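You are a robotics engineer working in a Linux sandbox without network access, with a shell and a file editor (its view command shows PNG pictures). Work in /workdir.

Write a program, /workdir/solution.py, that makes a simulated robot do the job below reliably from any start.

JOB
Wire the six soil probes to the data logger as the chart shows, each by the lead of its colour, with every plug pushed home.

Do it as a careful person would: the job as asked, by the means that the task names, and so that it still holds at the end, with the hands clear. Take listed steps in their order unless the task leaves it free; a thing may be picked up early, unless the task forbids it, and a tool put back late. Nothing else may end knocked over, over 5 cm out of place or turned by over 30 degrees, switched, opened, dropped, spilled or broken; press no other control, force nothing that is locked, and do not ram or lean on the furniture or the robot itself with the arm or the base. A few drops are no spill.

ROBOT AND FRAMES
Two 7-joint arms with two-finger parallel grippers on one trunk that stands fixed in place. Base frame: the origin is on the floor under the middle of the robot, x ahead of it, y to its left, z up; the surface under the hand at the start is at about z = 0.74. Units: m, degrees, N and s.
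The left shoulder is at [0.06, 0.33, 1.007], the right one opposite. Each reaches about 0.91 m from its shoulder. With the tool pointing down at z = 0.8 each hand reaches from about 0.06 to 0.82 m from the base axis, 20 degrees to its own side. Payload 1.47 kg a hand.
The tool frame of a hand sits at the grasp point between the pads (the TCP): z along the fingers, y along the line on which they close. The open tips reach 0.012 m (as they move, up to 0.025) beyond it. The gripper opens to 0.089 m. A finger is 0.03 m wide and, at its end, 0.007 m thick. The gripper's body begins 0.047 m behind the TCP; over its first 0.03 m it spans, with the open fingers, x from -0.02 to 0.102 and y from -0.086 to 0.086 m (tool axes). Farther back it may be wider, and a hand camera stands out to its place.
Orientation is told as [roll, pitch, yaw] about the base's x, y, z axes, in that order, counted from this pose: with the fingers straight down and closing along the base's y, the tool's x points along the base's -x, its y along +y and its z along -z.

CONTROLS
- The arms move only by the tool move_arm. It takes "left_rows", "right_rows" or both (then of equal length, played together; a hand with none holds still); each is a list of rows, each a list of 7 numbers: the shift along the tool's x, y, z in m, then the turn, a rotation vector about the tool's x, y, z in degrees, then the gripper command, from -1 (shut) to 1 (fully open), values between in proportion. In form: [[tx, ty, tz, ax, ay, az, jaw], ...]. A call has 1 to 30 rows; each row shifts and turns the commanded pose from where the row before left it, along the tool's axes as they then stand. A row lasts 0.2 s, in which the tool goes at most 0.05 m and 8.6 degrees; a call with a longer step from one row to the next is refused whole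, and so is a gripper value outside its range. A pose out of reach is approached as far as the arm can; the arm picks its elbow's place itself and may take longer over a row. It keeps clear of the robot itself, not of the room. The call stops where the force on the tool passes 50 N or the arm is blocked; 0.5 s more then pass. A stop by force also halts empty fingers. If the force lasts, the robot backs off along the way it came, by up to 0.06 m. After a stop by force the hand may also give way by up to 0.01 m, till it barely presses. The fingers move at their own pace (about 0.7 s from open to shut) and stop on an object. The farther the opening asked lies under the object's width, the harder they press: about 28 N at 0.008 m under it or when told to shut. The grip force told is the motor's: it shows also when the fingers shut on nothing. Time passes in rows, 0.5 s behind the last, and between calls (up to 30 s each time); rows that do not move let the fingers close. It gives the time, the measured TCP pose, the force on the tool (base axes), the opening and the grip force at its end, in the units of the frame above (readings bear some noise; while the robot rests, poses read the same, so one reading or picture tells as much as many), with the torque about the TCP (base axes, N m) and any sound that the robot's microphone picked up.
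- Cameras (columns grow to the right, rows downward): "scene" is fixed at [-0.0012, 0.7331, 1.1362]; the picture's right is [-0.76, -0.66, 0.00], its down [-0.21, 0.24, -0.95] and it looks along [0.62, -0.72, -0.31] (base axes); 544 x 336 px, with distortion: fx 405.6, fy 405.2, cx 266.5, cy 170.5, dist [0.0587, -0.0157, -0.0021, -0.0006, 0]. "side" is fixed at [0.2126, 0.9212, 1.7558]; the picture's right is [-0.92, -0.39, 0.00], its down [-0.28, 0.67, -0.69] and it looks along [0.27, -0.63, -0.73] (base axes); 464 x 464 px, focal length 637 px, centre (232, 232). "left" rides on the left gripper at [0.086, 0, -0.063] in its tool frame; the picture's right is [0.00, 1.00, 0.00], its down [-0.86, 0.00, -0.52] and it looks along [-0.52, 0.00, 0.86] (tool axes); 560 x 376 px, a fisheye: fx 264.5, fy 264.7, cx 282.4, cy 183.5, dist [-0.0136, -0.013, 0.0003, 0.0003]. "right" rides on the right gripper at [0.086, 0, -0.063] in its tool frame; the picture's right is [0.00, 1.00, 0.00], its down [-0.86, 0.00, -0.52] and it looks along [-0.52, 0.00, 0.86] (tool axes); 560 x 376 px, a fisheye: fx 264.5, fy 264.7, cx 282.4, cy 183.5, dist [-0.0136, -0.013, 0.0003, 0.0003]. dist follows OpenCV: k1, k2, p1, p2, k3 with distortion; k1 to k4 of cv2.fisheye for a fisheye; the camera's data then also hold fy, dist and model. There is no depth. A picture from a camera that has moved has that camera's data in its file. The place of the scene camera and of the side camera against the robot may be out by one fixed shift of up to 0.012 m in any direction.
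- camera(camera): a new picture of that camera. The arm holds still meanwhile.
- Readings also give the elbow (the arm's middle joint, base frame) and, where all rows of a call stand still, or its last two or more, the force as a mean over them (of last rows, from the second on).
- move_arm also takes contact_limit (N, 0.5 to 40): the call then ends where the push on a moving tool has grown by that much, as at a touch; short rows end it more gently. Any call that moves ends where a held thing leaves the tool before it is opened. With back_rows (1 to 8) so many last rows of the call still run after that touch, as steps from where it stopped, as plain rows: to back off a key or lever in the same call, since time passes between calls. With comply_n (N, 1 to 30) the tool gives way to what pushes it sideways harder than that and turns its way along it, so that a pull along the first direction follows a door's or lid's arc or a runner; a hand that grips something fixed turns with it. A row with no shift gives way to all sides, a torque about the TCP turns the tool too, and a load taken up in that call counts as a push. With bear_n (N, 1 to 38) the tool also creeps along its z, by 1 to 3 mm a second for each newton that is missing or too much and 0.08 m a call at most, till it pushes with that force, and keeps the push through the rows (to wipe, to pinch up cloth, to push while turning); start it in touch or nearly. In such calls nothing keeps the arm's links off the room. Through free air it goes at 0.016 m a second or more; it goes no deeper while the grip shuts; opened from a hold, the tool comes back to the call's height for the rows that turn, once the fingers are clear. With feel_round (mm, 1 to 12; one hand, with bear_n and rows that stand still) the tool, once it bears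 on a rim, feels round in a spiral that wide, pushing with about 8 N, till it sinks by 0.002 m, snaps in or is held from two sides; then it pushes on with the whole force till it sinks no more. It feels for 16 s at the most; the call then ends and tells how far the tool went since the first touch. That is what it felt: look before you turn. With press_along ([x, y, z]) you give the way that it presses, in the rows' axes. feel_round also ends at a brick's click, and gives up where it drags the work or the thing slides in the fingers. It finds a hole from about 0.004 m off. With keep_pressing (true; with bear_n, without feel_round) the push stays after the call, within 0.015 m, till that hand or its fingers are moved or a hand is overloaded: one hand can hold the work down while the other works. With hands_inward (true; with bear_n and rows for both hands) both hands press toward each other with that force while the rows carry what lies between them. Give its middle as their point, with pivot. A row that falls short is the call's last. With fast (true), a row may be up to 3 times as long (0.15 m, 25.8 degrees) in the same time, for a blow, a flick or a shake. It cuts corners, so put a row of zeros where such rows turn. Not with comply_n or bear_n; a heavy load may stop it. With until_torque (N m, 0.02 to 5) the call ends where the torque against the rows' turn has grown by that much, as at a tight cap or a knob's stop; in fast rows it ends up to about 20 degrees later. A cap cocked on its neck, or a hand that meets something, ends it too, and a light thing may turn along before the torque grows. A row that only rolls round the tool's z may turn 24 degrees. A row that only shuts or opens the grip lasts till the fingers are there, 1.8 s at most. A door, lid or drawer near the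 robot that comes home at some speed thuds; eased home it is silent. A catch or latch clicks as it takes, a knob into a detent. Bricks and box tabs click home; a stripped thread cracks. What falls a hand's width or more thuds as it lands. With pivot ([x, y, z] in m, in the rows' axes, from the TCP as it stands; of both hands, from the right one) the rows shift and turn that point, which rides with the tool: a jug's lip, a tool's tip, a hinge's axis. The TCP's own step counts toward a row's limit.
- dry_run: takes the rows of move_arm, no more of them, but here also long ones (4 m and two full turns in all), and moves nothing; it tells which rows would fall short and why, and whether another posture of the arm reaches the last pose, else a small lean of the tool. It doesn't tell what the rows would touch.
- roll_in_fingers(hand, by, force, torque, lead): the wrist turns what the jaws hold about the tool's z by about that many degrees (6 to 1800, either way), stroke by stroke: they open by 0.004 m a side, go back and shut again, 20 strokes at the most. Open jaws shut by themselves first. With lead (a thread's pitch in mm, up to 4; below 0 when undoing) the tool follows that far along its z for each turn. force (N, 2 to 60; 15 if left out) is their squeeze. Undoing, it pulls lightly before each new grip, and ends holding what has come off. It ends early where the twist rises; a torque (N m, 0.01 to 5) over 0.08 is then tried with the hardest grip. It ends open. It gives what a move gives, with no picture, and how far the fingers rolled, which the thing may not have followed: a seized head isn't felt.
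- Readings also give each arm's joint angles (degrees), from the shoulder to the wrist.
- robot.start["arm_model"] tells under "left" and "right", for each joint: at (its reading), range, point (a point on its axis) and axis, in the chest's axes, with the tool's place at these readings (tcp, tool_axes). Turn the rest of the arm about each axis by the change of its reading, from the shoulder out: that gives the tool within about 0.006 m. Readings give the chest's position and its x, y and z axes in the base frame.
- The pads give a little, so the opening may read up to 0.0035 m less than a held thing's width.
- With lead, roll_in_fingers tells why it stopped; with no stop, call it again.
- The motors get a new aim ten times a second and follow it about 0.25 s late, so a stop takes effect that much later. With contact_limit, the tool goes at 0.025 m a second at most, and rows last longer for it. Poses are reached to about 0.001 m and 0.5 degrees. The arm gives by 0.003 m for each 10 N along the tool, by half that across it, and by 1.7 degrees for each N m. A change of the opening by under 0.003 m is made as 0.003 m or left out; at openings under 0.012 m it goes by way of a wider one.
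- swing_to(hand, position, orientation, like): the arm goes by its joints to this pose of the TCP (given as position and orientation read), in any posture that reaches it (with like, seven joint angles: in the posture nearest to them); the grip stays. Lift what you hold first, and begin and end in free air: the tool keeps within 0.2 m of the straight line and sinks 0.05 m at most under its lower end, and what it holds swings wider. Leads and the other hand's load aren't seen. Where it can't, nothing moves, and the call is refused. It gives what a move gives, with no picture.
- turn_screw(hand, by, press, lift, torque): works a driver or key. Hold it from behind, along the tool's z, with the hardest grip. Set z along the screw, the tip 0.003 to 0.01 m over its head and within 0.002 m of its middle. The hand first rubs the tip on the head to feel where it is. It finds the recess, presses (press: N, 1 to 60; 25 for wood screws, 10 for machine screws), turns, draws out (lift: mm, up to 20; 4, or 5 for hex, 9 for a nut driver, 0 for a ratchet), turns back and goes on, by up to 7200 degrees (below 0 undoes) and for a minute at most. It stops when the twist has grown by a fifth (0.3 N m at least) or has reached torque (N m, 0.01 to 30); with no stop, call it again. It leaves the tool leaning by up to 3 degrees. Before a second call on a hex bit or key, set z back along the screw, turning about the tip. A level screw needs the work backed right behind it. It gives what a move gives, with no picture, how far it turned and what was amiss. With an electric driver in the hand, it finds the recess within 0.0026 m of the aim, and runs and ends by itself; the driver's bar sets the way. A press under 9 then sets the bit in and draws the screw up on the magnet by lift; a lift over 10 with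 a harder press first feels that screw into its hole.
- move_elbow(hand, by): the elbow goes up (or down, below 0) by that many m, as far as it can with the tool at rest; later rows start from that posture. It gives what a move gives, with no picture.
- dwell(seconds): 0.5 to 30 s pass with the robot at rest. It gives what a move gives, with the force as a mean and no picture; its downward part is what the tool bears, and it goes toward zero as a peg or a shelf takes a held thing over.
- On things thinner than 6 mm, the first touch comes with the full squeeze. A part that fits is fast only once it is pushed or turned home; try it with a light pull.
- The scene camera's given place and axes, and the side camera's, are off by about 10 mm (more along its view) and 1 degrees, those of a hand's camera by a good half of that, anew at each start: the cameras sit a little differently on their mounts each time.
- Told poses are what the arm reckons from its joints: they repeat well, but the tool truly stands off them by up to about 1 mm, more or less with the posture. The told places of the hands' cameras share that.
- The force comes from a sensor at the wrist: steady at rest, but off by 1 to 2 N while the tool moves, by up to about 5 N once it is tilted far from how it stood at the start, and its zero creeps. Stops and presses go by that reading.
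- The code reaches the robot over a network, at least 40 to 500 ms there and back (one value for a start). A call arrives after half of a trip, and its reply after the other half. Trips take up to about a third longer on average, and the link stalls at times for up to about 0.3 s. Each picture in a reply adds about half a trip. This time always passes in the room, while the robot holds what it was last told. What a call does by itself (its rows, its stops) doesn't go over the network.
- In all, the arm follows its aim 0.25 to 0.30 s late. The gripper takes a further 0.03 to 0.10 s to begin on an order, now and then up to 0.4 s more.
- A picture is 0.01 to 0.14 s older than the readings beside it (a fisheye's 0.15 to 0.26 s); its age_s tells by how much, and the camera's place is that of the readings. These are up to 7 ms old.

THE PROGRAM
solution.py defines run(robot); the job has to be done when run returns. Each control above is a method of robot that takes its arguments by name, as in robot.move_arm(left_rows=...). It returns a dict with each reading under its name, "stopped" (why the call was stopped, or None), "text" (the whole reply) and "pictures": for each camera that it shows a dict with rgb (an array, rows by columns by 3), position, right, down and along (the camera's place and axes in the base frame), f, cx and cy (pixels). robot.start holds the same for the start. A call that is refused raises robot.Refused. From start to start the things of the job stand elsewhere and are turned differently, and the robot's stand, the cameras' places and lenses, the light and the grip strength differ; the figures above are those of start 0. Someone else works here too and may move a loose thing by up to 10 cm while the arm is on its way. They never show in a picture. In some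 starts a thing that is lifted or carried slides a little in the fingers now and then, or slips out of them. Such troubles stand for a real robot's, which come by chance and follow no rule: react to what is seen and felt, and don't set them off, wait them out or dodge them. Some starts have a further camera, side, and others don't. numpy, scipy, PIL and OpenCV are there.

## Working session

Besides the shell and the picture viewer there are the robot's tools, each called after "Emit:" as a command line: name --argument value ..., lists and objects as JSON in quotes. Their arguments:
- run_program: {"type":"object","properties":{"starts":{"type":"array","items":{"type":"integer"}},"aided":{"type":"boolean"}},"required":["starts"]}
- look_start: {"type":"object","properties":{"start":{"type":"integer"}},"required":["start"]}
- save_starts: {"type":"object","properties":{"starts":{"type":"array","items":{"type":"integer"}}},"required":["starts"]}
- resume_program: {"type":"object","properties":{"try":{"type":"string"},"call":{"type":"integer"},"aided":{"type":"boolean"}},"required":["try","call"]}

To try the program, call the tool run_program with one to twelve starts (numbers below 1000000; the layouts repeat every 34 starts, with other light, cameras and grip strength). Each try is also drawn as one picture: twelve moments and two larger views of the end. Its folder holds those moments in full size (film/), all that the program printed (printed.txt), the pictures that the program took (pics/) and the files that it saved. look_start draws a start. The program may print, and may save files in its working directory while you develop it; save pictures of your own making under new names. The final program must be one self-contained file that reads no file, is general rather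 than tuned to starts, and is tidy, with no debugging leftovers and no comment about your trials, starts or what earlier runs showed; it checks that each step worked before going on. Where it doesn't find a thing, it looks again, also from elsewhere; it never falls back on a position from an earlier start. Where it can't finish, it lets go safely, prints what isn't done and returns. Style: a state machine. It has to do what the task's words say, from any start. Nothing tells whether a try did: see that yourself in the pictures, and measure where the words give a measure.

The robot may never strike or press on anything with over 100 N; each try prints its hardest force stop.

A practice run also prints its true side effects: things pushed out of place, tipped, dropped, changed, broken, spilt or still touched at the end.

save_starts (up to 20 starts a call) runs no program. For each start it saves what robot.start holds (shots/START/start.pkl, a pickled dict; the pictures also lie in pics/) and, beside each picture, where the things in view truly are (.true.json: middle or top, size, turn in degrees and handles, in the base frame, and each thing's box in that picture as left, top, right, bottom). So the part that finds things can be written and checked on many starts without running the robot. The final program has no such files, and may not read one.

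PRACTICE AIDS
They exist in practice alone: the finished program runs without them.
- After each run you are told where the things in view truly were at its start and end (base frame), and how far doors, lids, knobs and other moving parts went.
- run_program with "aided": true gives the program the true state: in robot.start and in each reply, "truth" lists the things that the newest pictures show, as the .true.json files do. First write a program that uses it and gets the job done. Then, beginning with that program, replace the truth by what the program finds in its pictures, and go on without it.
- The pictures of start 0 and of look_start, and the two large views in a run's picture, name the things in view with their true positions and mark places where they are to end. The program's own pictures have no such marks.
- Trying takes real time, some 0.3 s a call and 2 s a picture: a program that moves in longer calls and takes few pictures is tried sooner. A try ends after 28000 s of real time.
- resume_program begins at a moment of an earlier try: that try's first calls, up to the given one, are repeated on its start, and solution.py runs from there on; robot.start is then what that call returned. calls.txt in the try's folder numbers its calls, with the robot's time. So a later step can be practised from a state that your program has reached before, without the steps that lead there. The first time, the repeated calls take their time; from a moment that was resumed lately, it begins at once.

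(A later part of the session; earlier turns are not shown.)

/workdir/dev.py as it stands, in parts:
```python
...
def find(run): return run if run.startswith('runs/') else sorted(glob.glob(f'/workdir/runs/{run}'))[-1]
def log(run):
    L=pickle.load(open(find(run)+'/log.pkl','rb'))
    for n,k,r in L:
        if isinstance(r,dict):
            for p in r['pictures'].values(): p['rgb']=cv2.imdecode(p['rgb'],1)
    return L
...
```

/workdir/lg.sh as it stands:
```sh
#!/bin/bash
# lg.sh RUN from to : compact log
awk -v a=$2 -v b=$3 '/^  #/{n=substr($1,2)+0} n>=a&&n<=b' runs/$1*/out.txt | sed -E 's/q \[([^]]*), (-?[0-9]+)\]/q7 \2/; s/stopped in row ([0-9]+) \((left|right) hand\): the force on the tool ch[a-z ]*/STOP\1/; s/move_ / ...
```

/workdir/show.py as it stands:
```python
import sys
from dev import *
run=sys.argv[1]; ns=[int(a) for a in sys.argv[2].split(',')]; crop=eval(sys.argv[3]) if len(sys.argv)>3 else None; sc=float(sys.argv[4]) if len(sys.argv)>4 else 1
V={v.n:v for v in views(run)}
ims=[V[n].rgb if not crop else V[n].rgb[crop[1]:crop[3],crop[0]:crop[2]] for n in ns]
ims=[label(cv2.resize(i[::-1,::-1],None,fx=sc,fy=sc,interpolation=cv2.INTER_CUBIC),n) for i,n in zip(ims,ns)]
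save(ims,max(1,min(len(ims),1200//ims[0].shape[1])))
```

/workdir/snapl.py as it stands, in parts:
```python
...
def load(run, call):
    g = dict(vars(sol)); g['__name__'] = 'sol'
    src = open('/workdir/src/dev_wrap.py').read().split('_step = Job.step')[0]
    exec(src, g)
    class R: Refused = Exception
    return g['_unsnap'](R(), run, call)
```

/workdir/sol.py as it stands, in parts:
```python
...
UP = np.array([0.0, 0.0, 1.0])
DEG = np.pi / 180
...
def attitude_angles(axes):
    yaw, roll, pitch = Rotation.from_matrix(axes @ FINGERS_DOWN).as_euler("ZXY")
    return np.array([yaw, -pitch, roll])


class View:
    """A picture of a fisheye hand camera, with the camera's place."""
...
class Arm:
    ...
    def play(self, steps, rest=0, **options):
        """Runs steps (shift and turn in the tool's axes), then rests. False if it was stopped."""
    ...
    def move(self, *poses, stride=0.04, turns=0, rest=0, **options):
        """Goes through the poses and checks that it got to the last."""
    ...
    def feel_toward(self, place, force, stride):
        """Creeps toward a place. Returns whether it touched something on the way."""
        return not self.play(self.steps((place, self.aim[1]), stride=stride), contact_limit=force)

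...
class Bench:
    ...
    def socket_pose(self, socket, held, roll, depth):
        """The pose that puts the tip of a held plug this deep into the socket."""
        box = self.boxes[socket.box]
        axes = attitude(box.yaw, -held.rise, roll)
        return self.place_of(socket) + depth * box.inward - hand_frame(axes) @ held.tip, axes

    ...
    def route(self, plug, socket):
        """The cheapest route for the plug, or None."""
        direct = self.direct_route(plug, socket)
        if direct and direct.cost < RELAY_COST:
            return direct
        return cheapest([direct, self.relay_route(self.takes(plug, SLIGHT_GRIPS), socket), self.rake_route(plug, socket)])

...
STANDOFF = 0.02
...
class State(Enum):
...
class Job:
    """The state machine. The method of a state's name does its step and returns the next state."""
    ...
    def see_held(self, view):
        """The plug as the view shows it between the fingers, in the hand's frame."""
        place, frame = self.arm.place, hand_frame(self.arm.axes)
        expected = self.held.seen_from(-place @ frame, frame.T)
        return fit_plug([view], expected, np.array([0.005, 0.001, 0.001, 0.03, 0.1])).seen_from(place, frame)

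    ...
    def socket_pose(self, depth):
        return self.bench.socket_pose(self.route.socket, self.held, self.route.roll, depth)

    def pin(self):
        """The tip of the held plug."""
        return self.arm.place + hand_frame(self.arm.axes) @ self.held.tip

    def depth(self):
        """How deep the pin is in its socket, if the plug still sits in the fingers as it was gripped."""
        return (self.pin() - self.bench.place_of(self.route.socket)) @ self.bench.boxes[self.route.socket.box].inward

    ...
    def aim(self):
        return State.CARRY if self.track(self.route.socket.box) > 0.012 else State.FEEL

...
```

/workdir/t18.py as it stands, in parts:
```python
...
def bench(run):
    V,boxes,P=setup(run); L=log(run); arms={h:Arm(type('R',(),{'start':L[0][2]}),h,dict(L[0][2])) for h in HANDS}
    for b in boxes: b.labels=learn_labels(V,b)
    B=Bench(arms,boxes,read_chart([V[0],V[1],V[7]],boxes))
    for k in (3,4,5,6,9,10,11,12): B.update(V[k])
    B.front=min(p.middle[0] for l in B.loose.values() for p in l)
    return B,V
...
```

```bash
cd /workdir && cat snapl.py dev.py ed.py build.sh; cat > t_held.py <<'E'
import sys,re
from dev import *
import snapl
for run in sys.argv[1:]:
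    txt=open(find(run)+'/out.txt').read().split('\n'); L=log(run); n=0; cnt=0
    for i,l in enumerate(txt):
        m=re.match(r'  #(\d+)',l)
        if m: n=int(m.group(1))
        if l.startswith(' == FEEL') and n<420:
            job,state=snapl.load(run,n); a=job.arm
            if L[n][0]!='camera': continue
            p=dict(L[n][2]['pictures'][a.hand]); p['rgb']=cv2.imdecode(p['rgb'],1)
            v=snapl.S.View(p,a.hand,a.mount,a.grey)
            s=job.see_held(v); h=job.held; f=job.first_sight
            d=[x for x in txt[i:i+8] if x.startswith('  depth')]
            dd=' | '.join(' '.join(f'{1000*float(y):.1f}' for y in x.split()[1:]) for x in d)
            g=lambda q:f'({(q.middle-h.middle)[0]*1000:+.1f} {(q.middle-h.middle)[2]*1000:+.1f} r{np.degrees(q.rise-h.rise):+.1f} s{q.score:.2f})'
            print(run[-2:],n,h.colour[:3],f'{h.middle[0]*1000:.1f} {h.middle[2]*1000:.1f} r{np.degrees(h.rise):.0f}',g(f),g(s),dd)
E

```

```text
import sys, types, pickle, zlib, io
from dev import *
import sol
def load(run, call):
    g = dict(vars(sol)); g['__name__'] = 'sol'
    src = open('/workdir/src/dev_wrap.py').read().split('_step = Job.step')[0]
    exec(src, g)
    class R: Refused = Exception
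    return g['_unsnap'](R(), run, call)
import pickle, numpy as np, cv2, json, glob, time
from sol import *
np.set_printoptions(precision=4,suppress=True,linewidth=200)
def find(run): return run if run.startswith('runs/') else sorted(glob.glob(f'/workdir/runs/{run}'))[-1]
def log(run):
    L=pickle.load(open(find(run)+'/log.pkl','rb'))
    for n,k,r in L:
        if isinstance(r,dict):
            for p in r['pictures'].values(): p['rgb']=cv2.imdecode(p['rgb'],1)
    return L
def views(run):
    out=[]; last=None
    for i,(n,k,r) in enumerate(log(run)):
        if n=='camera' and k['camera'] in HANDS:
            h=k['camera']; v=View(r['pictures'][h],h,np.zeros(6)); v.n=i; v.last=last; out.append(v)
        elif isinstance(r,dict) and 'left_position' in r: last=r
    return out
def save(ims,cols,f='v/a.png',scale=1):
    ims=[np.clip(i,0,255).astype(np.uint8) for i in ims]; ims=[np.dstack([i]*3) if i.ndim==2 else i for i in ims]
    h=max(i.shape[0] for i in ims); w=max(i.shape[1] for i in ims); M=np.zeros((-(-len(ims)//cols)*(h+2),cols*(w+2),3),np.uint8)
    for k,i in enumerate(ims):
        r,c=divmod(k,cols); M[r*(h+2):r*(h+2)+i.shape[0],c*(w+2):c*(w+2)+i.shape[1]]=i
    cv2.imwrite('/workdir/'+f,cv2.resize(M[:,:,::-1],None,fx=scale,fy=scale,interpolation=cv2.INTER_CUBIC if scale>=1 else cv2.INTER_AREA))
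def label(im,t):
    im=np.ascontiguousarray(np.clip(im,0,255).astype(np.uint8)); im=np.dstack([im]*3) if im.ndim==2 else im
    cv2.putText(im,str(t),(2,11),0,0.4,(0,255,255),1); return im
def sub(f,a,b,n=1):
    f='/workdir/src/'+f; s=open(f).read(); assert s.count(a)==n,(f,a,s.count(a)); open(f,'w').write(s.replace(a,b))
def between(f,a,b,new):
    f='/workdir/src/'+f; s=open(f).read(); assert s.count(a)==1,(f,a,s.count(a)); i=s.index(a); j=s.index(b,i+1) if b else len(s); open(f,'w').write(s[:i]+new+s[j:])
#!/bin/bash
cd /workdir
cat src/p[1-9]*.py > sol.py
if [ "$1" = final ]; then cp sol.py solution.py
elif [ "$1" = resume ]; then (cat sol.py; echo "RESUME = ('$2', $3, ${4:-9999})"; cat src/dev_wrap.py) > solution.py
elif [ -n "$1" ]; then cat sol.py $1 src/dev_wrap.py > solution.py
else cat sol.py src/dev_wrap.py > solution.py; fi
python -m py_compile solution.py
```

```bash
cd /workdir && sed -i "s/p=dict(L\[n\]\[2\]\['pictures'\]\[a.hand\]); p\['rgb'\]=cv2.imdecode(p\['rgb'\],1)/p=L[n][2]['pictures'][a.hand]/; s/snapl.S.View/View/" t_held.py && python3 t_held.py 059_start0 059_start25 059_start29 059_start36 2>&1 | cut -c1-150
```

```text
t0 51 pur 8.7 -23.9 r-7 (-2.3 +1.2 r-2.5 s0.98) (+1.0 -1.4 r+2.3 s0.74) 8.6 0.7 0.4
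t0 75 pur 9.6 -22.3 r-7 (-1.4 +1.6 r-2.2 s0.92) (+0.8 +0.1 r+0.1 s0.76) 8.3 0.0 0.4
t0 97 yel 9.0 -22.6 r-7 (-1.3 +1.2 r+0.8 s0.99) (+0.9 +0.3 r+3.6 s0.92) 8.1 0.5 0.7
t0 122 gre 8.0 -24.5 r-12 (-0.2 +0.6 r-1.7 s0.91) (+1.6 -0.1 r+1.6 s0.88) 9.4 0.3 -0.4
t0 143 gre 8.3 -22.4 r-7 (+0.0 +0.3 r-1.7 s0.83) (+1.7 -0.8 r+2.0 s0.92) 9.4 0.4 1.1
t0 168 red 9.0 -22.7 r-7 (-1.2 +0.8 r+0.9 s0.97) (+0.5 -0.1 r+1.2 s0.97) 9.0 0.4 0.1
t0 190 red 8.0 -23.8 r-12 (-3.2 +2.9 r-1.9 s1.00) (-0.1 -0.2 r+1.9 s0.94) 8.5 -0.9 2.0
t0 213 blu 8.9 -22.4 r-7 (-1.2 +1.5 r-1.3 s0.92) (+3.5 -0.7 r+3.5 s0.74) 8.2 0.9 0.6
t0 236 blu 9.7 -24.7 r-12 (-0.2 +0.5 r-0.8 s0.81) (+1.7 +0.2 r+1.7 s0.93) 8.0 0.6 1.0
t0 286 whi 8.8 -23.3 r-12 (-2.9 +4.3 r+7.2 s0.92) (+2.6 +1.8 r+10.6 s0.92) 6.4 0.8 1.1 | 7.5 0.7 1.1
t0 340 whi 8.7 -22.5 r-7 (-1.5 +3.7 r+9.4 s0.97) (+1.6 +1.3 r+12.3 s0.78) 9.7 0.2 0.1
t0 377 yel 8.5 -24.6 r-12 (-0.9 +1.0 r+1.1 s0.94) (+0.4 +1.4 r+3.2 s0.98) 8.5 0.3 0.5
25 50 gre 8.6 -24.8 r-7 (+0.9 +0.1 r+1.8 s0.97) (+2.4 -0.8 r+4.2 s0.96) 8.3 -0.0 -0.2
25 91 pur 8.2 -23.6 r-7 (+0.7 +0.6 r-2.0 s0.79) (+4.0 -1.4 r+2.8 s0.62) 7.0 0.8 0.4
25 116 pur 9.7 -25.6 r-7 (+0.4 +0.5 r-1.9 s0.96) (+1.0 -1.0 r+1.8 s0.78) 8.5 0.0 0.9
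25 153 whi 8.9 -24.2 r-12 (-1.1 +4.3 r+6.2 s1.01) (+0.0 +2.1 r+10.4 s0.94) 9.4 0.2 -0.4
25 200 whi 8.6 -23.3 r-7 (+1.1 +2.9 r+8.9 s0.92) (+2.2 +0.0 r+6.3 s0.85) 8.2 0.7 1.2
25 223 whi 9.4 -25.5 r-12 (-2.2 +4.3 r+4.5 s1.02) (+0.8 +2.0 r+7.1 s0.89) 
25 242 whi 9.4 -24.9 r-12 (-1.3 +4.3 r+4.3 s0.97) (+1.6 +1.7 r+10.7 s0.86) 
25 261 whi 8.5 -19.6 r-12 (+1.5 +1.6 r+10.2 s0.84) (+2.8 +0.7 r+11.9 s0.82) 
25 282 whi 8.7 -25.0 r-12 (-2.0 +4.3 r+5.6 s0.98) (+1.9 +1.2 r+10.6 s0.86) 
25 301 whi 8.6 -25.2 r-12 (+0.0 +3.6 r+7.9 s0.92) (+2.8 +1.4 r+9.3 s0.89) 8.3 0.3 0.6
25 342 whi 8.3 -25.5 r-12 (-1.0 +3.5 r+7.6 s0.93) (+2.4 +1.7 r+8.8 s0.82) 
25 361 whi 8.9 -23.6 r-7 (+1.8 +2.4 r+10.5 s0.79) (+3.0 +1.5 r+10.1 s0.81) 
29 78 pur 8.4 -23.6 r-7 (-1.1 +0.8 r-1.9 s0.93) (+3.2 -0.6 r+0.6 s0.80) 6.6 1.7 0.6
29 125 pur 8.8 -22.6 r-7 (-0.4 +0.4 r-1.0 s0.91) (+3.8 -1.3 r+4.4 s0.81) 8.5 -0.7 -1.5
29 149 yel 9.0 -22.9 r-7 (+0.4 +0.0 r+0.9 s0.97) (+0.8 +0.4 r+3.3 s0.95) 8.0 1.0 1.0
29 171 gre 8.7 -23.0 r-7 (+1.4 -0.8 r-0.8 s0.94) (+2.5 -1.3 r+2.3 s0.88) 6.5 0.7 1.0 | 6.3 2.0 0.7
29 194 gre 9.2 -23.1 r-7 (-0.1 +0.9 r+1.4 s1.00) (+1.8 -1.2 r+2.6 s0.88) 6.5 1.3 1.0
29 215 gre 9.2 -23.2 r-7 (+1.0 -0.8 r-1.0 s0.87) (+1.1 -0.3 r+3.7 s0.89) 8.8 0.4 0.6
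29 236 whi 9.2 -22.8 r-7 (+0.7 +2.8 r+9.9 s1.00) (+3.9 +1.3 r+15.2 s0.82) 7.7 1.0 0.5
29 260 yel 9.4 -22.7 r-7 (+0.3 +0.3 r-0.3 s0.96) (+0.6 +0.7 r+4.1 s0.96) 6.4 0.9 1.6 | 6.6 1.2 1.4
29 282 red 9.1 -23.2 r-7 (+0.2 -0.4 r+1.9 s0.95) (+1.3 -0.5 r+3.1 s0.90) 8.6 0.5 0.3
29 303 red 8.9 -23.7 r-7 (-0.4 +0.1 r-1.4 s0.97) (-0.1 -1.1 r-4.8 s0.91) -0.9 1.2 -4.8 | 6.8 1.2 -3.0
29 330 red 9.0 -25.2 r-12 (-1.5 +1.4 r+2.1 s0.98) (+1.7 -0.9 r+3.4 s0.94) 6.8 0.5 1.0
29 368 red 8.8 -25.5 r-7 (-0.8 +0.4 r+2.1 s0.96) (+1.3 -0.7 r+4.1 s0.87) 8.1 0.3 0.9
29 407 red 9.1 -23.2 r-7 (+0.2 +0.2 r+2.5 s0.93) (+1.4 -0.7 r+3.1 s0.89) 13.6 0.7 0.9
36 50 gre 8.7 -22.6 r-7 (+0.7 -1.1 r+0.8 s0.94) (+3.4 -1.5 r+3.5 s0.84) 6.7 -0.7 0.7
36 76 gre 8.6 -24.7 r-7 (-0.8 +0.1 r+1.0 s0.93) (+0.0 -0.0 r+2.7 s0.88) 9.3 0.2 0.9
36 97 pur 9.0 -23.3 r-7 (-0.1 +0.0 r-1.8 s0.90) (+2.8 -1.6 r+2.3 s0.72) 7.2 -0.5 1.8
36 123 pur 9.4 -26.4 r-7 (-0.5 +0.1 r+0.2 s0.96) (+3.1 -1.8 r+3.4 s0.80) 10.6 1.5 4.4
36 170 whi 9.4 -22.6 r-7 (-0.1 +3.2 r+8.7 s1.01) (+3.0 +1.3 r+12.3 s0.89) 14.4 0.5 1.9
36 205 whi 8.8 -22.8 r-7 (+0.4 +1.8 r+15.2 s0.95) (+2.9 +0.5 r+17.5 s0.87) 11.7 0.4 0.9
36 241 whi 9.2 -24.4 r-12 (-1.6 +3.6 r+8.1 s0.98) (+2.3 +1.7 r+10.2 s0.90) 7.5 0.6 1.1
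36 277 whi 8.2 -23.1 r-7 (+1.0 +2.4 r+10.6 s0.91) (+3.7 +1.2 r+12.6 s0.81) 
36 296 whi 8.5 -23.1 r-7 (+0.7 +2.6 r+11.2 s0.92) (+3.6 +1.8 r+13.0 s0.76) 
36 315 whi 8.7 -23.0 r-7 (+0.8 +2.5 r+11.2 s0.93) (+3.7 +1.8 r+12.6 s0.80) 
36 334 whi 8.9 -22.9 r-7 (+0.8 +2.8 r+10.5 s0.96) (+3.8 +1.7 r+12.2 s0.78) 5.4 -2.3 -0.3 | 4.2 -1.2 -1.0
36 358 whi 8.8 -23.0 r-7 (+0.8 +2.5 r+11.2 s0.97) (+3.1 +0.6 r+14.0 s0.90) 8.4 0.3 1.0
36 409 yel 8.6 -22.6 r-7 (-1.3 +0.6 r+3.2 s0.94) (+1.3 +0.2 r+7.1 s0.95) 7.3 -0.3 0.3
```

```bash
cd /workdir
cat > x_poke.py <<'E'
RESUME = ('059_start0', 75, 1)
def _feel(self):
    arm, box = self.arm, self.bench.boxes[self.route.socket.box]
    arm.move(self.socket_pose(-STANDOFF), rest=0)
    for side, up in [(0,0),(0,1.5),(0,3),(0,4.5),(0,-1.5),(0,-3),(1.5,0),(3,0),(-1.5,0),(-3,0),(0.5,0.5)]:
        off = (-side * box.across + up * UP) / 1000
        p, a = self.socket_pose(-0.004)
        arm.move((p + off, a), rest=2)
        s = arm.place - p; f0 = arm.force
        t = arm.feel_toward(p + off + 0.0135 * box.inward, 3, 0.0009)
        e = arm.place - p
        print('POKE', side, up, 'start', np.round([-s @ box.across * 1000, s[2] * 1000], 1), t, 'depth %.1f' % (self.depth() * 1000), 'end', np.round([-e @ box.across * 1000, e[2] * 1000], 1), np.round(arm.force - f0, 1))
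        if self.depth() > 0.005:
            t = arm.feel_toward(arm.aim[0] - 0.004 * box.across, 2.5, 0.0005); e = arm.place - p
            print('POKE    side', t, np.round([-e @ box.across * 1000, e[2] * 1000], 1), np.round(arm.force - f0, 1))
        arm.move((p + (arm.place - p) - ((arm.place - p) @ box.inward) * box.inward, a), stride=0.003)
    return State.END
Job.feel = _feel
E
./build.sh x_poke.py
```

```text
(no output)
```

Emit:
resume_program --try "059_start0" --call 75

```text
start 0: the program ran to its end; ended at 252 s after 34 calls; force stops 0; side effects: purple lead a is still touched; picture: runs/060_start0/film.png
truly, at the start (base frame, m): probe lead middle [0.404, 0.375, 0.74]; probe plug middle [0.433, 0.2, 0.746], turned -166.0 degrees; probe plug middle [0.465, 0.25, 0.747], turned -176.0 degrees; probe lead middle [0.588, 0.433, 0.742]; probe plug middle [0.529, 0.284, 0.746], turned 105.0 degrees; probe plug middle [0.566, 0.274, 0.746], turned 48.0 degrees; probe lead middle [0.492, 0.281, 0.744]; probe plug middle [0.523, 0.131, 0.746], turned 22.0 degrees; probe plug middle [0.563, 0.129, 0.746], turned 23.0 degrees; probe lead middle [0.423, -0.098, 0.742]; probe plug middle [0.425, 0.063, 0.746], turned 0.0 degrees; probe plug middle [0.463, 0.058, 0.746], turned 165.0 degrees; probe lead middle [0.551, -0.173, 0.743]; probe plug middle [0.515, -0.012, 0.746], turned 10.0 degrees; probe plug middle [0.538, -0.018, 0.746], turned 9.0 degrees; probe lead middle [0.58, -0.108, 0.746]
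truly, at the end (base frame, m): probe lead middle [0.404, 0.375, 0.74]; probe plug middle [0.433, 0.2, 0.746], turned -166.0 degrees; probe plug middle [0.465, 0.25, 0.747], turned -176.0 degrees; probe lead middle [0.588, 0.433, 0.742]; probe plug middle [0.529, 0.284, 0.746], turned 105.0 degrees; probe plug middle [0.566, 0.274, 0.746], turned 48.0 degrees; probe lead middle [0.492, 0.281, 0.744]; probe plug middle [0.523, 0.131, 0.746], turned 22.0 degrees; probe plug middle [0.563, 0.129, 0.746], turned 23.0 degrees; probe lead middle [0.423, -0.098, 0.742]; probe plug middle [0.425, 0.063, 0.746], turned 0.0 degrees; probe plug middle [0.463, 0.058, 0.746], turned 165.0 degrees; probe lead middle [0.537, -0.167, 0.744]; probe plug middle [0.514, -0.012, 0.746], turned 8.0 degrees; probe plug middle [0.53, -0.008, 0.747], turned -120.0 degrees; probe lead middle [0.547, -0.1, 0.763]
.3 -3.2] [-1.5 -0.1 -0.5]
POKE 1.5 0 start [1.9 0.5] True depth 1.0 end [0.5 0.3] [-0.2 -0.4 -0.6]
POKE 3 0 start [4.2 0.6] True depth 0.2 end [ 4.1 -0.3] [-0.5  0.1  0. ]
POKE -1.5 0 start [-2.3  0.4] True depth 1.8 end [-1.3 -0.1] [0.  1.  0.4]
POKE -3 0 start [-3.5  0.8] True depth 0.4 end [-3.8 -0.1] [-0.5  0.3  0. ]
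POKE 0.5 0.5 start [0.9 0.8] True depth 3.7 end [-0.3  0.1] [-0.4 -0.9  0.5]
 0 not done 110 calls 55 s
```

```bash
cd /workdir && grep POKE runs/060_start0/out.txt; ./lg.sh 060_start0 76 82 260; python3 - <<'E'
from dev import *
L=log('060_start0'); print(L[78][2]['text'][-700:])
E
```

```text
POKE 0 0 start [ 0.7 -0.5] True depth 3.0 end [-0.3 -0.2] [-0.7 -1.2  0.6]
POKE 0 1.5 start [0.3 1.8] True depth 0.8 end [0.4 1.2] [-0.8 -1.4 -0.1]
POKE 0 3 start [-0.1  3.5] True depth 0.1 end [-0.4  3.1] [ 0.2 -0.3 -0.2]
POKE 0 4.5 start [-0.2  5.1] True depth 0.2 end [0.1 4.7] [-0.8 -0.8  0. ]
POKE 0 -1.5 start [ 0.1 -1.4] True depth 1.3 end [-0.1 -1.3] [-0.7 -0.5 -0.2]
POKE 0 -3 start [-0.2 -2.6] True depth 0.2 end [-0.3 -3.2] [-1.5 -0.1 -0.5]
POKE 1.5 0 start [1.9 0.5] True depth 1.0 end [0.5 0.3] [-0.2 -0.4 -0.6]
POKE 3 0 start [4.2 0.6] True depth 0.2 end [ 4.1 -0.3] [-0.5  0.1  0. ]
POKE -1.5 0 start [-2.3  0.4] True depth 1.8 end [-1.3 -0.1] [0.  1.  0.4]
POKE -3 0 start [-3.5  0.8] True depth 0.4 end [-3.8 -0.1] [-0.5  0.3  0. ]
POKE 0.5 0.5 start [0.9 0.8] True depth 3.7 end [-0.3  0.1] [-0.4 -0.9  0.5]
  #76 l 2 [0.6377 0.032 0.8061] [0.1 -7.3 -1.3] q7 -140 F [0.4 -0.1 0.3] gap 0.0127 t 191.8 
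  #77 l 3 [0.653 0.0322 0.8057] [0.1 -7.2 -1.2] q7 -141 F [0.0 0.0 -0.6] gap 0.0127 t 193.3 
  #78 l 16 [0.6602 0.031 0.806] [0.0 -7.2 -1.3] q7 -141 F [-0.7 -1.2 0.0] gap 0.0127 t 196.7 >> STOP13
POKE 0 0 start [ 0.7 -0.5] True depth 3.0 end [-0.3 -0.2] [-0.7 -1.2  0.6]
  #79 l 3 [0.6534 0.0322 0.8057] [0.0 -7.2 -0.8] q7 -140 F [0.7 0.1 -0.3] gap 0.0127 t 198.1 
  #80 l 3 [0.6532 0.0318 0.808] [0.0 -7.2 -0.8] q7 -140 F [0.1 0.2 -0.5] gap 0.0127 t 199.6 
  #81 l 16 [0.6582 0.0318 0.8074] [-0.1 -6.9 -1.0] q7 -141 F [-0.7 -1.2 -0.6] gap 0.0127 t 202.3 >> STOP9
POKE 0 1.5 start [0.3 1.8] True depth 0.8 end [0.4 1.2] [-0.8 -1.4 -0.1]
  #82 l 2 [0.6539 0.0326 0.808] [0.0 -7.1 -0.9] q7 -141 F [0.6 0.4 0.0] gap 0.0127 t 203.5 Traceback (most recent call last):
  File "<stdin>", line 2, in <module>
  File "/workdir/dev.py", line 9, in log
    for p in r['pictures'].values(): p['rgb']=cv2.imdecode(p['rgb'],1)
                                              ~~~~~~~~~~~~^^^^^^^^^^^^
cv2.error: OpenCV(4.12.0) /io/opencv/modules/imgcodecs/src/loadsave.cpp:1268: error: (-215:Assertion failed) buf.checkVector(1, CV_8U) > 0 in function 'imdecode_'
```

```bash
cd /workdir && sed -i "s/for p in r\['pictures'\].values(): p\['rgb'\]=cv2.imdecode(p\['rgb'\],1)/for p in r['pictures'].values(): p['rgb']=cv2.imdecode(p['rgb'],1) if p['rgb'].ndim<3 else p['rgb']/" dev.py && cat > x_poke.py <<'E'
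RESUME = ('059_start0', 75, 1)
def _feel(self):
    arm, box = self.arm, self.bench.boxes[self.route.socket.box]
    arm.move(self.socket_pose(-STANDOFF), rest=0)
    for mode in 'acb':
      for side, up in [(0,0),(0,1.3),(0,2.0),(0,-1.5),(0,-2.2),(1.3,0),(-2,0)]:
        off = (-side * box.across + up * UP) / 1000
        p, a = self.socket_pose(-0.004)
        arm.move((p + off, a), rest=2)
        s = arm.place - p; f0 = arm.force; ax = arm.axes
        tw = np.tile([3, -3, -3, 3], 3) if mode == 'c' else np.zeros(12)
        steps = [np.r_[0.001 * box.inward @ ax, t * box.inward @ ax] for t in tw]
        o = dict(comply_n=1) if mode == 'b' else dict(pivot=((self.pin() - arm.place) @ ax).tolist()) if mode == 'c' else {}
        t = not arm.play(steps, contact_limit=6, **o); arm.aim = arm.pose
        e = arm.place - p
        print('POKE', mode, side, up, 'start', np.round([-s @ box.across * 1000, s[2] * 1000], 1), t, 'depth %.1f' % (self.depth() * 1000), 'end', np.round([-e @ box.across * 1000, e[2] * 1000], 1), np.round(arm.force - f0, 1), np.round(attitude_angles(arm.axes) / DEG, 1))
        if self.depth() > 0.005 and mode == 'a':
            t = arm.feel_toward(arm.aim[0] - 0.004 * box.across, 2.5, 0.0005); e = arm.place - p
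            print('POKE    side', t, np.round([-e @ box.across * 1000, e[2] * 1000], 1), np.round(arm.force - f0, 1))
        arm.move((p + (arm.place - p) - ((arm.place - p) @ box.inward) * box.inward, a), stride=0.003)
    return State.END
Job.feel = _feel
E
./build.sh x_poke.py
```

```text
(no output)
```

Emit:
resume_program --try "059_start0" --call 75

```text
start 0: the program ran to its end; ended at 320 s after 65 calls; force stops 0; side effects: purple lead a is still touched; picture: runs/061_start0/film.png
truly, at the start (base frame, m): probe lead middle [0.404, 0.375, 0.74]; probe plug middle [0.433, 0.2, 0.746], turned -166.0 degrees; probe plug middle [0.465, 0.25, 0.747], turned -176.0 degrees; probe lead middle [0.588, 0.433, 0.742]; probe plug middle [0.529, 0.284, 0.746], turned 105.0 degrees; probe plug middle [0.566, 0.274, 0.746], turned 48.0 degrees; probe lead middle [0.492, 0.281, 0.744]; probe plug middle [0.523, 0.131, 0.746], turned 22.0 degrees; probe plug middle [0.563, 0.129, 0.746], turned 23.0 degrees; probe lead middle [0.423, -0.098, 0.742]; probe plug middle [0.425, 0.063, 0.746], turned 0.0 degrees; probe plug middle [0.463, 0.058, 0.746], turned 165.0 degrees; probe lead middle [0.551, -0.173, 0.743]; probe plug middle [0.515, -0.012, 0.746], turned 10.0 degrees; probe plug middle [0.538, -0.018, 0.746], turned 9.0 degrees; probe lead middle [0.58, -0.108, 0.746]
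truly, at the end (base frame, m): probe lead middle [0.404, 0.375, 0.74]; probe plug middle [0.433, 0.2, 0.746], turned -166.0 degrees; probe plug middle [0.465, 0.25, 0.747], turned -176.0 degrees; probe lead middle [0.588, 0.433, 0.742]; probe plug middle [0.529, 0.284, 0.746], turned 105.0 degrees; probe plug middle [0.566, 0.274, 0.746], turned 48.0 degrees; probe lead middle [0.492, 0.281, 0.744]; probe plug middle [0.523, 0.131, 0.746], turned 22.0 degrees; probe plug middle [0.563, 0.129, 0.746], turned 23.0 degrees; probe lead middle [0.423, -0.098, 0.742]; probe plug middle [0.425, 0.063, 0.746], turned 0.0 degrees; probe plug middle [0.463, 0.058, 0.746], turned 165.0 degrees; probe lead middle [0.538, -0.167, 0.744]; probe plug middle [0.514, -0.012, 0.746], turned 8.0 degrees; probe plug middle [0.53, -0.008, 0.747], turned -160.0 degrees; probe lead middle [0.545, -0.098, 0.762]
[-0.9  6.2  0.3]
POKE b 0 -1.5 start [ 0.2 -2.6] True depth 0.4 end [-0.8 -2.6] [-0.6  0.2  0.8] [-1.2  7.   0. ]
POKE b 0 -2.2 start [ 0.2 -2.5] True depth 1.0 end [ 0.1 -0.9] [ 0.   0.  -0.3] [-1.2  6.8  0. ]
POKE b 1.3 0 start [ 1.3 -0.1] True depth 4.5 end [0.  0.2] [-1.8  0.3  0.3] [-1.6  6.7 -0.5]
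POKE b -2 0 start [-1.7 -0.5] True depth 1.4 end [-1.5 -0.2] [-0.5  0.4  0.4] [-0.9  6.8  0. ]
 0 not done 141 calls 114 s
```

```bash
cd /workdir && grep -E "POKE|REFUS|Error" runs/061_start0/out.txt | cut -c1-140; ./lg.sh 061_start0 78 79 260
```

```text
POKE a 0 0 start [ 0.3 -0.6] True depth 4.3 end [-0.5 -0.1] [-1.  -0.2  1.3] [-1.3  6.9  0.1]
POKE a 0 1.3 start [0.3 1.6] False depth 4.8 end [-0.7  0.2] [-5.2 -0.8 -0.7] [-0.9  6.7 -0.3]
POKE a 0 2.0 start [0.1 1.1] True depth 4.2 end [-0.4  0.3] [-1.6  0.1  0.3] [-1.1  6.6 -0.2]
POKE a 0 -1.5 start [ 0.3 -1.2] True depth 6.1 end [-0.5 -0.1] [ 1.5 -0.8 -0.8] [-1.3  7.4  0.1]
POKE    side True [-0.2 -0.4] [-5.1  0.8  0.8]
POKE a 0 -2.2 start [-0.3 -2.8] True depth 0.1 end [-0.3 -3.4] [-0.8 -0.2 -0.5] [-0.7  6.6  0.3]
POKE a 1.3 0 start [1.8 0.6] True depth 4.1 end [ 0.  -0.1] [-2.  -1.6 -0.7] [-1.6  6.9 -0.3]
POKE a -2 0 start [-2.9  0.5] True depth 0.3 end [-3.   0.2] [-0.2 -0.1  0.2] [-1.1  7.1  0.2]
POKE c 0 0 start [-0.2  0.2] True depth 5.8 end [ 0.2 -0.2] [ 2.1 -1.  -0.6] [-1.2  7.  -1.5]
POKE c 0 1.3 start [-0.2  1.7] True depth 4.6 end [0.  0.3] [-1.1  0.9 -0.2] [-1.1  6.4 -1.1]
POKE c 0 2.0 start [-0.1  2.1] True depth 5.3 end [0.8 0.3] [-1.8 -1.1 -1.8] [-1.4  6.5 -2.3]
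POKE c 0 -1.5 start [ 0. -2.] True depth 0.9 end [ 0.7 -0.8] [-0.3 -0.2  0. ] [-1.1  6.8 -2. ]
POKE c 0 -2.2 start [-0.4 -2.4] True depth 0.4 end [-0.1 -3.6] [-1.3  1.  -0.1] [-1.3  6.6 -1.6]
POKE c 1.3 0 start [ 0.8 -0.4] True depth 6.0 end [ 0.7 -0.1] [-0.2 -2.  -0.9] [-1.5  7.2 -2.7]
POKE c -2 0 start [-3.2 -0. ] True depth 0.5 end [-2.9 -0.8] [-1.9 -0.1  0.8] [-1.1  6.6 -1.7]
POKE b 0 0 start [-0.1 -0.2] True depth 4.9 end [-0.5  0.2] [-2.2  0.1  0.7] [-1.2  6.6  0. ]
POKE b 0 1.3 start [-0.5  0.4] True depth 6.6 end [-0.3 -0. ] [ 2.  -0.8 -2.5] [-1.3  6.7 -0.2]
POKE b 0 2.0 start [-0.1  1.7] False depth 4.0 end [-0.7  0.5] [-3.4  0.1 -1.3] [-0.9  6.2  0.3]
POKE b 0 -1.5 start [ 0.2 -2.6] True depth 0.4 end [-0.8 -2.6] [-0.6  0.2  0.8] [-1.2  7.   0. ]
POKE b 0 -2.2 start [ 0.2 -2.5] True depth 1.0 end [ 0.1 -0.9] [ 0.   0.  -0.3] [-1.2  6.8  0. ]
POKE b 1.3 0 start [ 1.3 -0.1] True depth 4.5 end [0.  0.2] [-1.8  0.3  0.3] [-1.6  6.7 -0.5]
POKE b -2 0 start [-1.7 -0.5] True depth 1.4 end [-1.5 -0.2] [-0.5  0.4  0.4] [-0.9  6.8  0. ]
  #78 l 12 [0.6616 0.0308 0.8061] [0.1 -6.9 -1.3] q7 -142 F [-1.0 -0.2 0.7] gap 0.0127 t 196.8 >> STOP12
POKE a 0 0 start [ 0.3 -0.6] True depth 4.3 end [-0.5 -0.1] [-1.  -0.2  1.3] [-1.3  6.9  0.1]
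  #79 l 3 [0.6541 0.0319 0.8056] [-0.3 -7.2 -0.8] q7 -140 F [0.4 0.6 -0.2] gap 0.0127 t 198.2 
```

```bash
cd /workdir
for r in 059_start25 059_start29 059_start36; do python3 sl.py $r 0 520 | cut -c1-210; done
```

```text
boxes [(0.604, 0.267, 7.6), (0.648, 0.007, -1.7), (0.624, -0.263, -11.1)]
39 green 0.559,0.129,-90 c0.07 >0.2 l-60 (7,7,9,0) r-7 d8.3 10.1 12.0 SNAP 14.2
64 purple 0.599,-0.095,75 c0.20 >2.2 r-60 (0,-16,9,0) relay
80 purple 0.510,-0.096,93 c0.02 >2.2 r-60 (7,0,9,0) d7.0 8.5 9.0 SNAP 13.2
104 purple 0.558,-0.103,82 c0.03 >1.4 l10 (7,0,9,0) d8.5 10.4 10.9 SNAP 14.8
127 white 0.603,-0.013,82 c0.19 >1.5 l10 (0,-20,9,0) relay
142 white 0.534,0.040,86 c0.04 >1.5 l10 (12,0,9,0) d9.4 11.5 13.1 14.6 16.5 MOVED5 11.5 12.5 14.1 16.1 MOVED5 11.7 14.1 21.9 !178 REGRIP: the white plug doesn't go home
189 white 0.509,-0.001,30 c0.12 >1.5 r-60 (7,0,9,-2) r7 d8.2 13.7 19.2 MOVED10 !208 REGRIP: the right arm was stopped on its way BOX1 +12 +1 +7.1
212 white 0.556,-0.022,80 c0.04 >1.5 r-60 (12,0,9,0) !224 FEEL: the right arm was stopped on its way
231 white 0.514,-0.050,26 c0.04 >1.5 r-60 (12,0,9,0) !243 FEEL: the right arm was stopped on its way
250 white 0.582,-0.088,18 c0.06 >1.5 r-60 (12,0,9,0) !262 FEEL: the right arm was stopped on its way
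271 white 0.548,-0.043,58 c0.04 >1.5 r-60 (12,0,9,0) !283 FEEL: the right arm was stopped on its way
290 white 0.562,-0.118,16 c0.04 >1.5 r-60 (12,0,9,0) d8.3 14.0 20.9 MOVED12 15.3 MOVED5 18.4 !317 REGRIP: the white plug doesn't go home
331 white 0.555,-0.075,37 c0.08 >1.5 r-25 (12,0,9,0) r14 !343 FEEL: the right arm was stopped on its way
350 white 0.584,-0.099,22 c0.07 >1.5 r-25 (7,0,9,0) r14 !362 FEEL: the right arm was stopped on its way !363 RECOVER: the right arm was stopped on its way BOX1 +13 +2 +6.5 !370 LOOK: the right arm fell short of
380 white 0.652,-0.086,31 c0.03 >2.1 r-60 (7,0,9,0) !387 GRIP: the fingers don't get the white plug alone
403 green 0.599,0.129,-89 c0.21 >1.3 r-25 (0,16,-5,0) relay
424 green 0.536,0.066,-57 c0.15 >1.3 r-25 (0,0,9,0) relay
441 green 0.535,-0.008,-35 c0.04 >1.3 l10 (7,7,9,0) d9.0 14.2 21.8 MOVED15 15.5 MOVED5 11.2 11.3 11.3 11.3 11.3 11.3 11.3 11.3 !476 REGRIP: the green plug doesn't go home
491 green 0.579,-0.064,-38 c0.13 >1.3 l10 (7,12,9,0) r-7 d7.1 11.9 17.9 MOVED11 14.8 18.6 MOVED9
boxes [(0.612, 0.432, 0.2), (0.578, 0.154, -1.4), (0.574, -0.111, -9.9)]
40 purple 0.547,0.057,87 c0.25 >2.2 r-60 RAKE
52 purple 0.525,0.057,85 c0.19 >1.4 l10 (0,-16,9,0) relay
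67 purple 0.463,0.117,90 c0.18 >1.4 l10 (7,0,9,2) d6.6 8.8 SNAP 12.9
89 purple 0.496,0.087,104 c0.06 >2.2 r-60 (7,0,9,0) r7 !95 GRIP: the fingers don't get the purple plug alone
99 purple 0.497,0.089,104 c0.23 >2.2 r-60 (0,0,-32,0) relay
114 purple 0.416,0.119,110 c0.05 >2.2 r-60 (7,0,9,0) r7 d8.5 10.2 12.8 SNAP 14.8
138 yellow 0.474,0.316,-95 c0.02 >1.0 l-60 (7,0,9,0) d8.0 9.8 12.4 SNAP 14.5
160 green 0.470,0.179,-68 c0.02 >0.2 l-60 (7,0,9,0) d6.5 d6.3 !176 FEEL: the green plug doesn't find its socket
183 green 0.498,0.259,-13 c0.07 >0.2 l-60 (7,0,9,0) d6.5 8.3 SNAP 11.0 BOX0 +1 +1 -0.1
204 green 0.444,0.157,-52 c0.03 >1.3 l-60 (7,0,9,0) d8.8 SNAP 14.7
225 white 0.455,0.040,94 c0.01 >2.1 l10 (7,0,9,0) d7.7 9.9 SNAP 14.2
249 yellow 0.431,0.301,-73 c0.04 >0.1 l-60 (7,0,9,0) d6.4 d6.6 SNAP 12.8
271 red 0.349,0.168,-84 c0.03 >1.1 l-60 (7,0,9,0) d8.6 10.0 SNAP 13.1
292 red 0.297,0.162,-134 c0.03 >0.0 l-60 (7,0,9,0) d-0.9 d6.8 20.7 MOVED0 !313 REGRIP: the red plug has slipped out of the fingers
319 red 0.576,0.483,-21 c0.03 >0.0 l-60 (12,0,9,0) d6.8 11.5 17.0 MOVED8 14.9 20.3 MOVED10 15.8 !347 REGRIP: the red plug doesn't go home
357 red 0.536,0.546,12 c0.07 >0.0 l10 (7,-7,9,0) r-14 d8.1 14.9 20.9 MOVED11 15.5 MOVED5 15.4 !384 REGRIP: the red plug doesn't go home
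394 red 0.578,0.589,4 c0.08 >0.0 l-60 (7,0,9,0) d13.6 17.7 MOVED9 15.5 MOVED6 16.4 !422 REGRIP: the red plug doesn't go home
432 red 0.532,0.502,-1 c0.10 >0.0 l10 (7,-7,9,0) d9.6 16.3 MOVED8 16.9 MOVED6 16.3 !458 REGRIP: the red plug doesn't go home
471 red 0.579,0.559,13 c0.14 >0.0 l-60 (7,0,9,0) d10.4 17.5 MOVED10 17.0 MOVED6 16.4 !497 REGRIP: the red plug doesn't go home BOX0 +55 +22 -31.6
510 red 0.619,0.574,0 c0.14 >0.0 l10 (7,0,9,0)
boxes [(0.632, 0.324, 0.9), (0.617, 0.054, -3.9), (0.66, -0.215, -0.7)]
39 green 0.547,0.126,-90 c0.04 >0.2 l-60 (7,0,9,0) d6.7 8.2 SNAP 12.0
65 green 0.565,0.128,-77 c0.06 >1.3 r-25 (7,7,9,0) r-7 d9.3 SNAP 14.9
86 purple 0.529,-0.053,86 c0.02 >2.2 r-60 (7,0,9,0) d7.2 8.2 9.1 SNAP 13.0
112 purple 0.565,-0.085,82 c0.04 >1.4 l10 (7,-12,9,0) SLIP d10.6 25.5 MOVED5 !131 REGRIP: the purple plug has slipped out of the fingers BOX1 +2 -1 +1.0
136 purple 0.610,-0.013,-3 c0.21 >1.4 l10 (0,7,32,0) relay !139 GRIP: the purple plug is not where it was
143 purple 0.610,-0.013,-1 c0.21 >1.4 l10 (0,7,32,0) relay !153 PUT_DOWN: the left arm was stopped on its way
159 white 0.522,-0.141,82 c0.01 >1.5 l10 (7,0,9,0) d14.4 21.8 MOVED14 18.1 MOVED7 17.3 !185 REGRIP: the white plug doesn't go home
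194 white 0.531,-0.073,23 c0.09 >1.5 l10 (7,0,9,0) d11.7 20.1 MOVED9 18.7 MOVED8 19.2 !220 REGRIP: the white plug doesn't go home
230 white 0.575,-0.124,33 c0.04 >1.5 r-60 (12,0,9,0) d7.5 13.7 19.4 MOVED12 15.5 MOVED6 17.1 !257 REGRIP: the white plug doesn't go home
266 white 0.574,-0.173,19 c0.07 >1.5 r-25 (7,0,9,0) r14 !278 FEEL: the right arm was stopped on its way
285 white 0.576,-0.124,26 c0.07 >1.5 r-25 (7,0,9,0) r14 !297 FEEL: the right arm was stopped on its way
304 white 0.578,-0.171,22 c0.07 >1.5 r-25 (7,0,9,0) r14 !316 FEEL: the right arm was stopped on its way
323 white 0.576,-0.123,27 c0.07 >1.5 r-25 (7,0,9,0) r14 d5.4 d4.2 !339 FEEL: the white plug doesn't find its socket
347 white 0.578,-0.170,22 c0.09 >1.5 r-60 (7,0,9,0) d8.4 14.2 18.9 MOVED10 !366 REGRIP: the right arm was stopped on its way BOX1 +37 -10 +22.7
370 purple 0.674,-0.021,21 c0.22 >1.4 r-60 (0,7,32,0) relay !373 GRIP: the purple plug is not where it was
377 purple 0.674,-0.018,21 c0.22 >1.4 r-60 (0,7,32,0) relay !390 PUT_DOWN: the right arm was stopped on its way
398 yellow 0.469,0.072,-98 c0.02 >0.1 l-60 (7,0,9,0) d7.3 SNAP 13.3
418 yellow 0.434,0.071,-102 c0.15 >1.0 l-60 (0,0,9,0) relay
439 yellow 0.388,0.054,-75 c0.15 >1.0 r-25 (0,0,9,0) relay
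461 yellow 0.432,0.041,-64 c0.15 >1.0 r-25 (0,0,9,0) relay
483 yellow 0.478,0.039,-62 c0.15 >1.0 r-25 (0,0,9,0) relay
505 yellow 0.430,0.037,-65 c0.15 >1.0 r-25 (0,0,9,0) relay
```

```bash
cd /workdir && ./lg.sh 059_start36 136 156 170 | grep -v camera | cut -c1-200; ./lg.sh 059_start36 418 505 200 | grep -E "== (LOOK|GRIP)" | cut -c1-190; python3 show.py 059_start36 136,139,143,146,152 "(130,60,430,376)" 1.3
```

```text
 == GRIP purple [ 0.6101 -0.0135  0.7466] yaw -3 sc 1.02 c 0.21 > 1.4 left sw 10 grip (0 7 32 0) roll 0 spot [0.5274 0.0185 0.7464] -3 (cpu 46)
  #137 l 2 [0.5778 -0.0266 0.8657] [7.0 -0.2 -3.3] q7 -134 F [0.2 0.3 -0.3] gap 0.0219 t 356.1 
  #138 l 4 [0.5777 -0.0192 0.806] [7.1 -0.2 -2.8] q7 -132 F [-0.2 0.4 -0.2] gap 0.0219 t 359.7 
GRIP: the purple plug is not where it was
 == RECOVER  (cpu 46)
  #140 l 4 [0.5784 -0.0186 0.9306] [7.0 -0.2 -2.8] q7 -136 F [0.0 0.3 0.2] gap 0.0219 t 362.4 
 == PLAN [0.6313 0.3239 0.7845 0.9] [0.6191 0.0538 0.7849 -2.9] [0.6611 -0.2144 0.7849 -0.5] (cpu 47)
 == LOOK purple [ 0.6101 -0.0135  0.7466] yaw -3 sc 1.00 c 0.21 > 1.4 left sw 10 grip (0 7 32 0) roll 0 spot [0.5274 0.0185 0.7464] -3 (cpu 49)
  #142 l 4 [0.5784 -0.0142 0.9301] [7.0 0.3 -3.3] q7 -137 F [0.2 0.3 0.2] gap 0.0219 t 367.3 
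 == GRIP purple [ 0.6096 -0.0128  0.7466] yaw -1 sc 1.02 c 0.21 > 1.4 left sw 10 grip (0 7 32 0) roll 0 spot [0.5274 0.0185 0.7464] -1 (cpu 50)
  #144 l 2 [0.5778 -0.0267 0.8665] [6.9 0.2 -1.1] q7 -132 F [0.2 0.2 0.6] gap 0.0219 t 370.2 
  #145 l 4 [0.5777 -0.0199 0.8059] [6.9 0.2 -1.1] q7 -131 F [-0.1 0.3 0.2] gap 0.0219 t 373.8 
  #147 l 1 [0.5782 -0.0153 0.7839] [6.9 0.3 -0.1] q7 -130 F [0.2 0.2 0.3] gap 0.0219 t 376.5 
  #148 l 6 [0.5789 -0.014 0.7726] [6.9 0.2 -0.1] q7 -129 F [-0.1 0.2 0.4] gap 0.0219 t 378.5 
  #149 l 12 [0.579 -0.0134 0.7672] [6.9 0.2 -0.1] q7 -129 F [0.0 1.3 1.2] gap 0.0219 t 381.8 >> STOP12
  #150 l 1 [0.5789 -0.0137 0.7672] [6.9 0.2 -0.1] q7 -129 F [0.4 1.0 1.1] gap 0.0219 t 382.8 
  #151 l 1 [0.5787 -0.0119 0.7655] [6.9 0.5 0.1] q7 -129 F [0.0 3.0 -0.2] gap 0.0096 t 384.3 
 == PUT_DOWN  (cpu 51)
  #153 l 11 [0.578 -0.0113 0.7666] [6.9 0.6 0.2] q7 -129 F [-1.5 4.3 -0.1] gap 0.0096 t 386.3 >> STOP1
PUT_DOWN: the left arm was stopped on its way
 == RECOVER  (cpu 51)
  #154 l 1 [0.5786 -0.0121 0.7658] [6.8 0.0 0.3] q7 -129 F [-1.3 4.2 0.0] gap 0.0093 t 387.6 >> STOP1
  #155 l 1 [0.5784 -0.013 0.767] [6.6 0.0 0.3] q7 -129 F [-0.3 -0.1 2.0] gap 0.0219 t 389.3 
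  #156 l 5 [0.5783 -0.0144 0.9311] [6.7 0.1 -0.3] q7 -134 F [0.4 0.6 0.1] gap 0.0219 t 391.3 
 == GRIP yellow [0.4336 0.071  0.7464] yaw -102 sc 0.95 c 0.15 > 1.0 left sw -60 grip (0 0 9 0) roll 0 spot [0.3834 0.0665 0.7464] -42 (cpu 115)
 == LOOK yellow [0.3834 0.0665 0.7464] yaw -42 sc 1.00 c 0.03 > 1.0 left sw 10 grip (12 0 9 0) roll 0 (cpu 115)
 == LOOK yellow [0.3856 0.0551 0.7464] yaw -75 sc 0.99 c 0.16 > 1.0 right sw -25 grip (0 0 9 0) roll 0 spot [0.4314 0.0665 0.7464] -45 (cpu 118)
 == GRIP yellow [0.3876 0.0545 0.7464] yaw -75 sc 0.99 c 0.15 > 1.0 right sw -25 grip (0 0 9 0) roll 0 spot [0.4314 0.0425 0.7464] -45 (cpu 122)
 == LOOK yellow [0.4314 0.0425 0.7464] yaw -45 sc 1.00 c 0.04 > 1.0 left sw 10 grip (7 7 9 0) roll 0 (cpu 123)
 == LOOK yellow [0.4306 0.0422 0.7464] yaw -64 sc 0.93 c 0.16 > 1.0 right sw -25 grip (0 0 9 0) roll 0 spot [0.3834 0.0425 0.7464] -34 (cpu 127)
 == GRIP yellow [0.4323 0.0411 0.7464] yaw -64 sc 0.98 c 0.15 > 1.0 right sw -25 grip (0 0 9 0) roll 0 spot [0.4794 0.0425 0.7464] -34 (cpu 131)
 == LOOK yellow [0.4794 0.0425 0.7464] yaw -34 sc 1.00 c 0.03 > 1.0 left sw 10 grip (12 0 9 0) roll 0 (cpu 131)
 == LOOK yellow [0.4768 0.0406 0.7464] yaw -62 sc 0.94 c 0.16 > 1.0 right sw -25 grip (0 0 9 0) roll 0 spot [0.4314 0.0425 0.7464] -32 (cpu 136)
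 == GRIP yellow [0.4784 0.0394 0.7464] yaw -62 sc 0.99 c 0.15 > 1.0 right sw -25 grip (0 0 9 0) roll 0 spot [0.4314 0.0425 0.7464] -32 (cpu 140)
 == LOOK yellow [0.4314 0.0425 0.7464] yaw -32 sc 1.00 c 0.02 > 1.0 left sw 10 grip (7 0 9 0) roll 0 (cpu 141)
 == LOOK yellow [0.4288 0.0381 0.7463] yaw -65 sc 0.92 c 0.16 > 1.0 right sw -25 grip (0 0 9 0) roll 0 spot [0.3834 0.0425 0.7464] -35 (cpu 145)
 == GRIP yellow [0.4301 0.0374 0.7464] yaw -65 sc 0.99 c 0.15 > 1.0 right sw -25 grip (0 0 9 0) roll 0 spot [0.3834 0.0425 0.7464] -35 (cpu 149)
```

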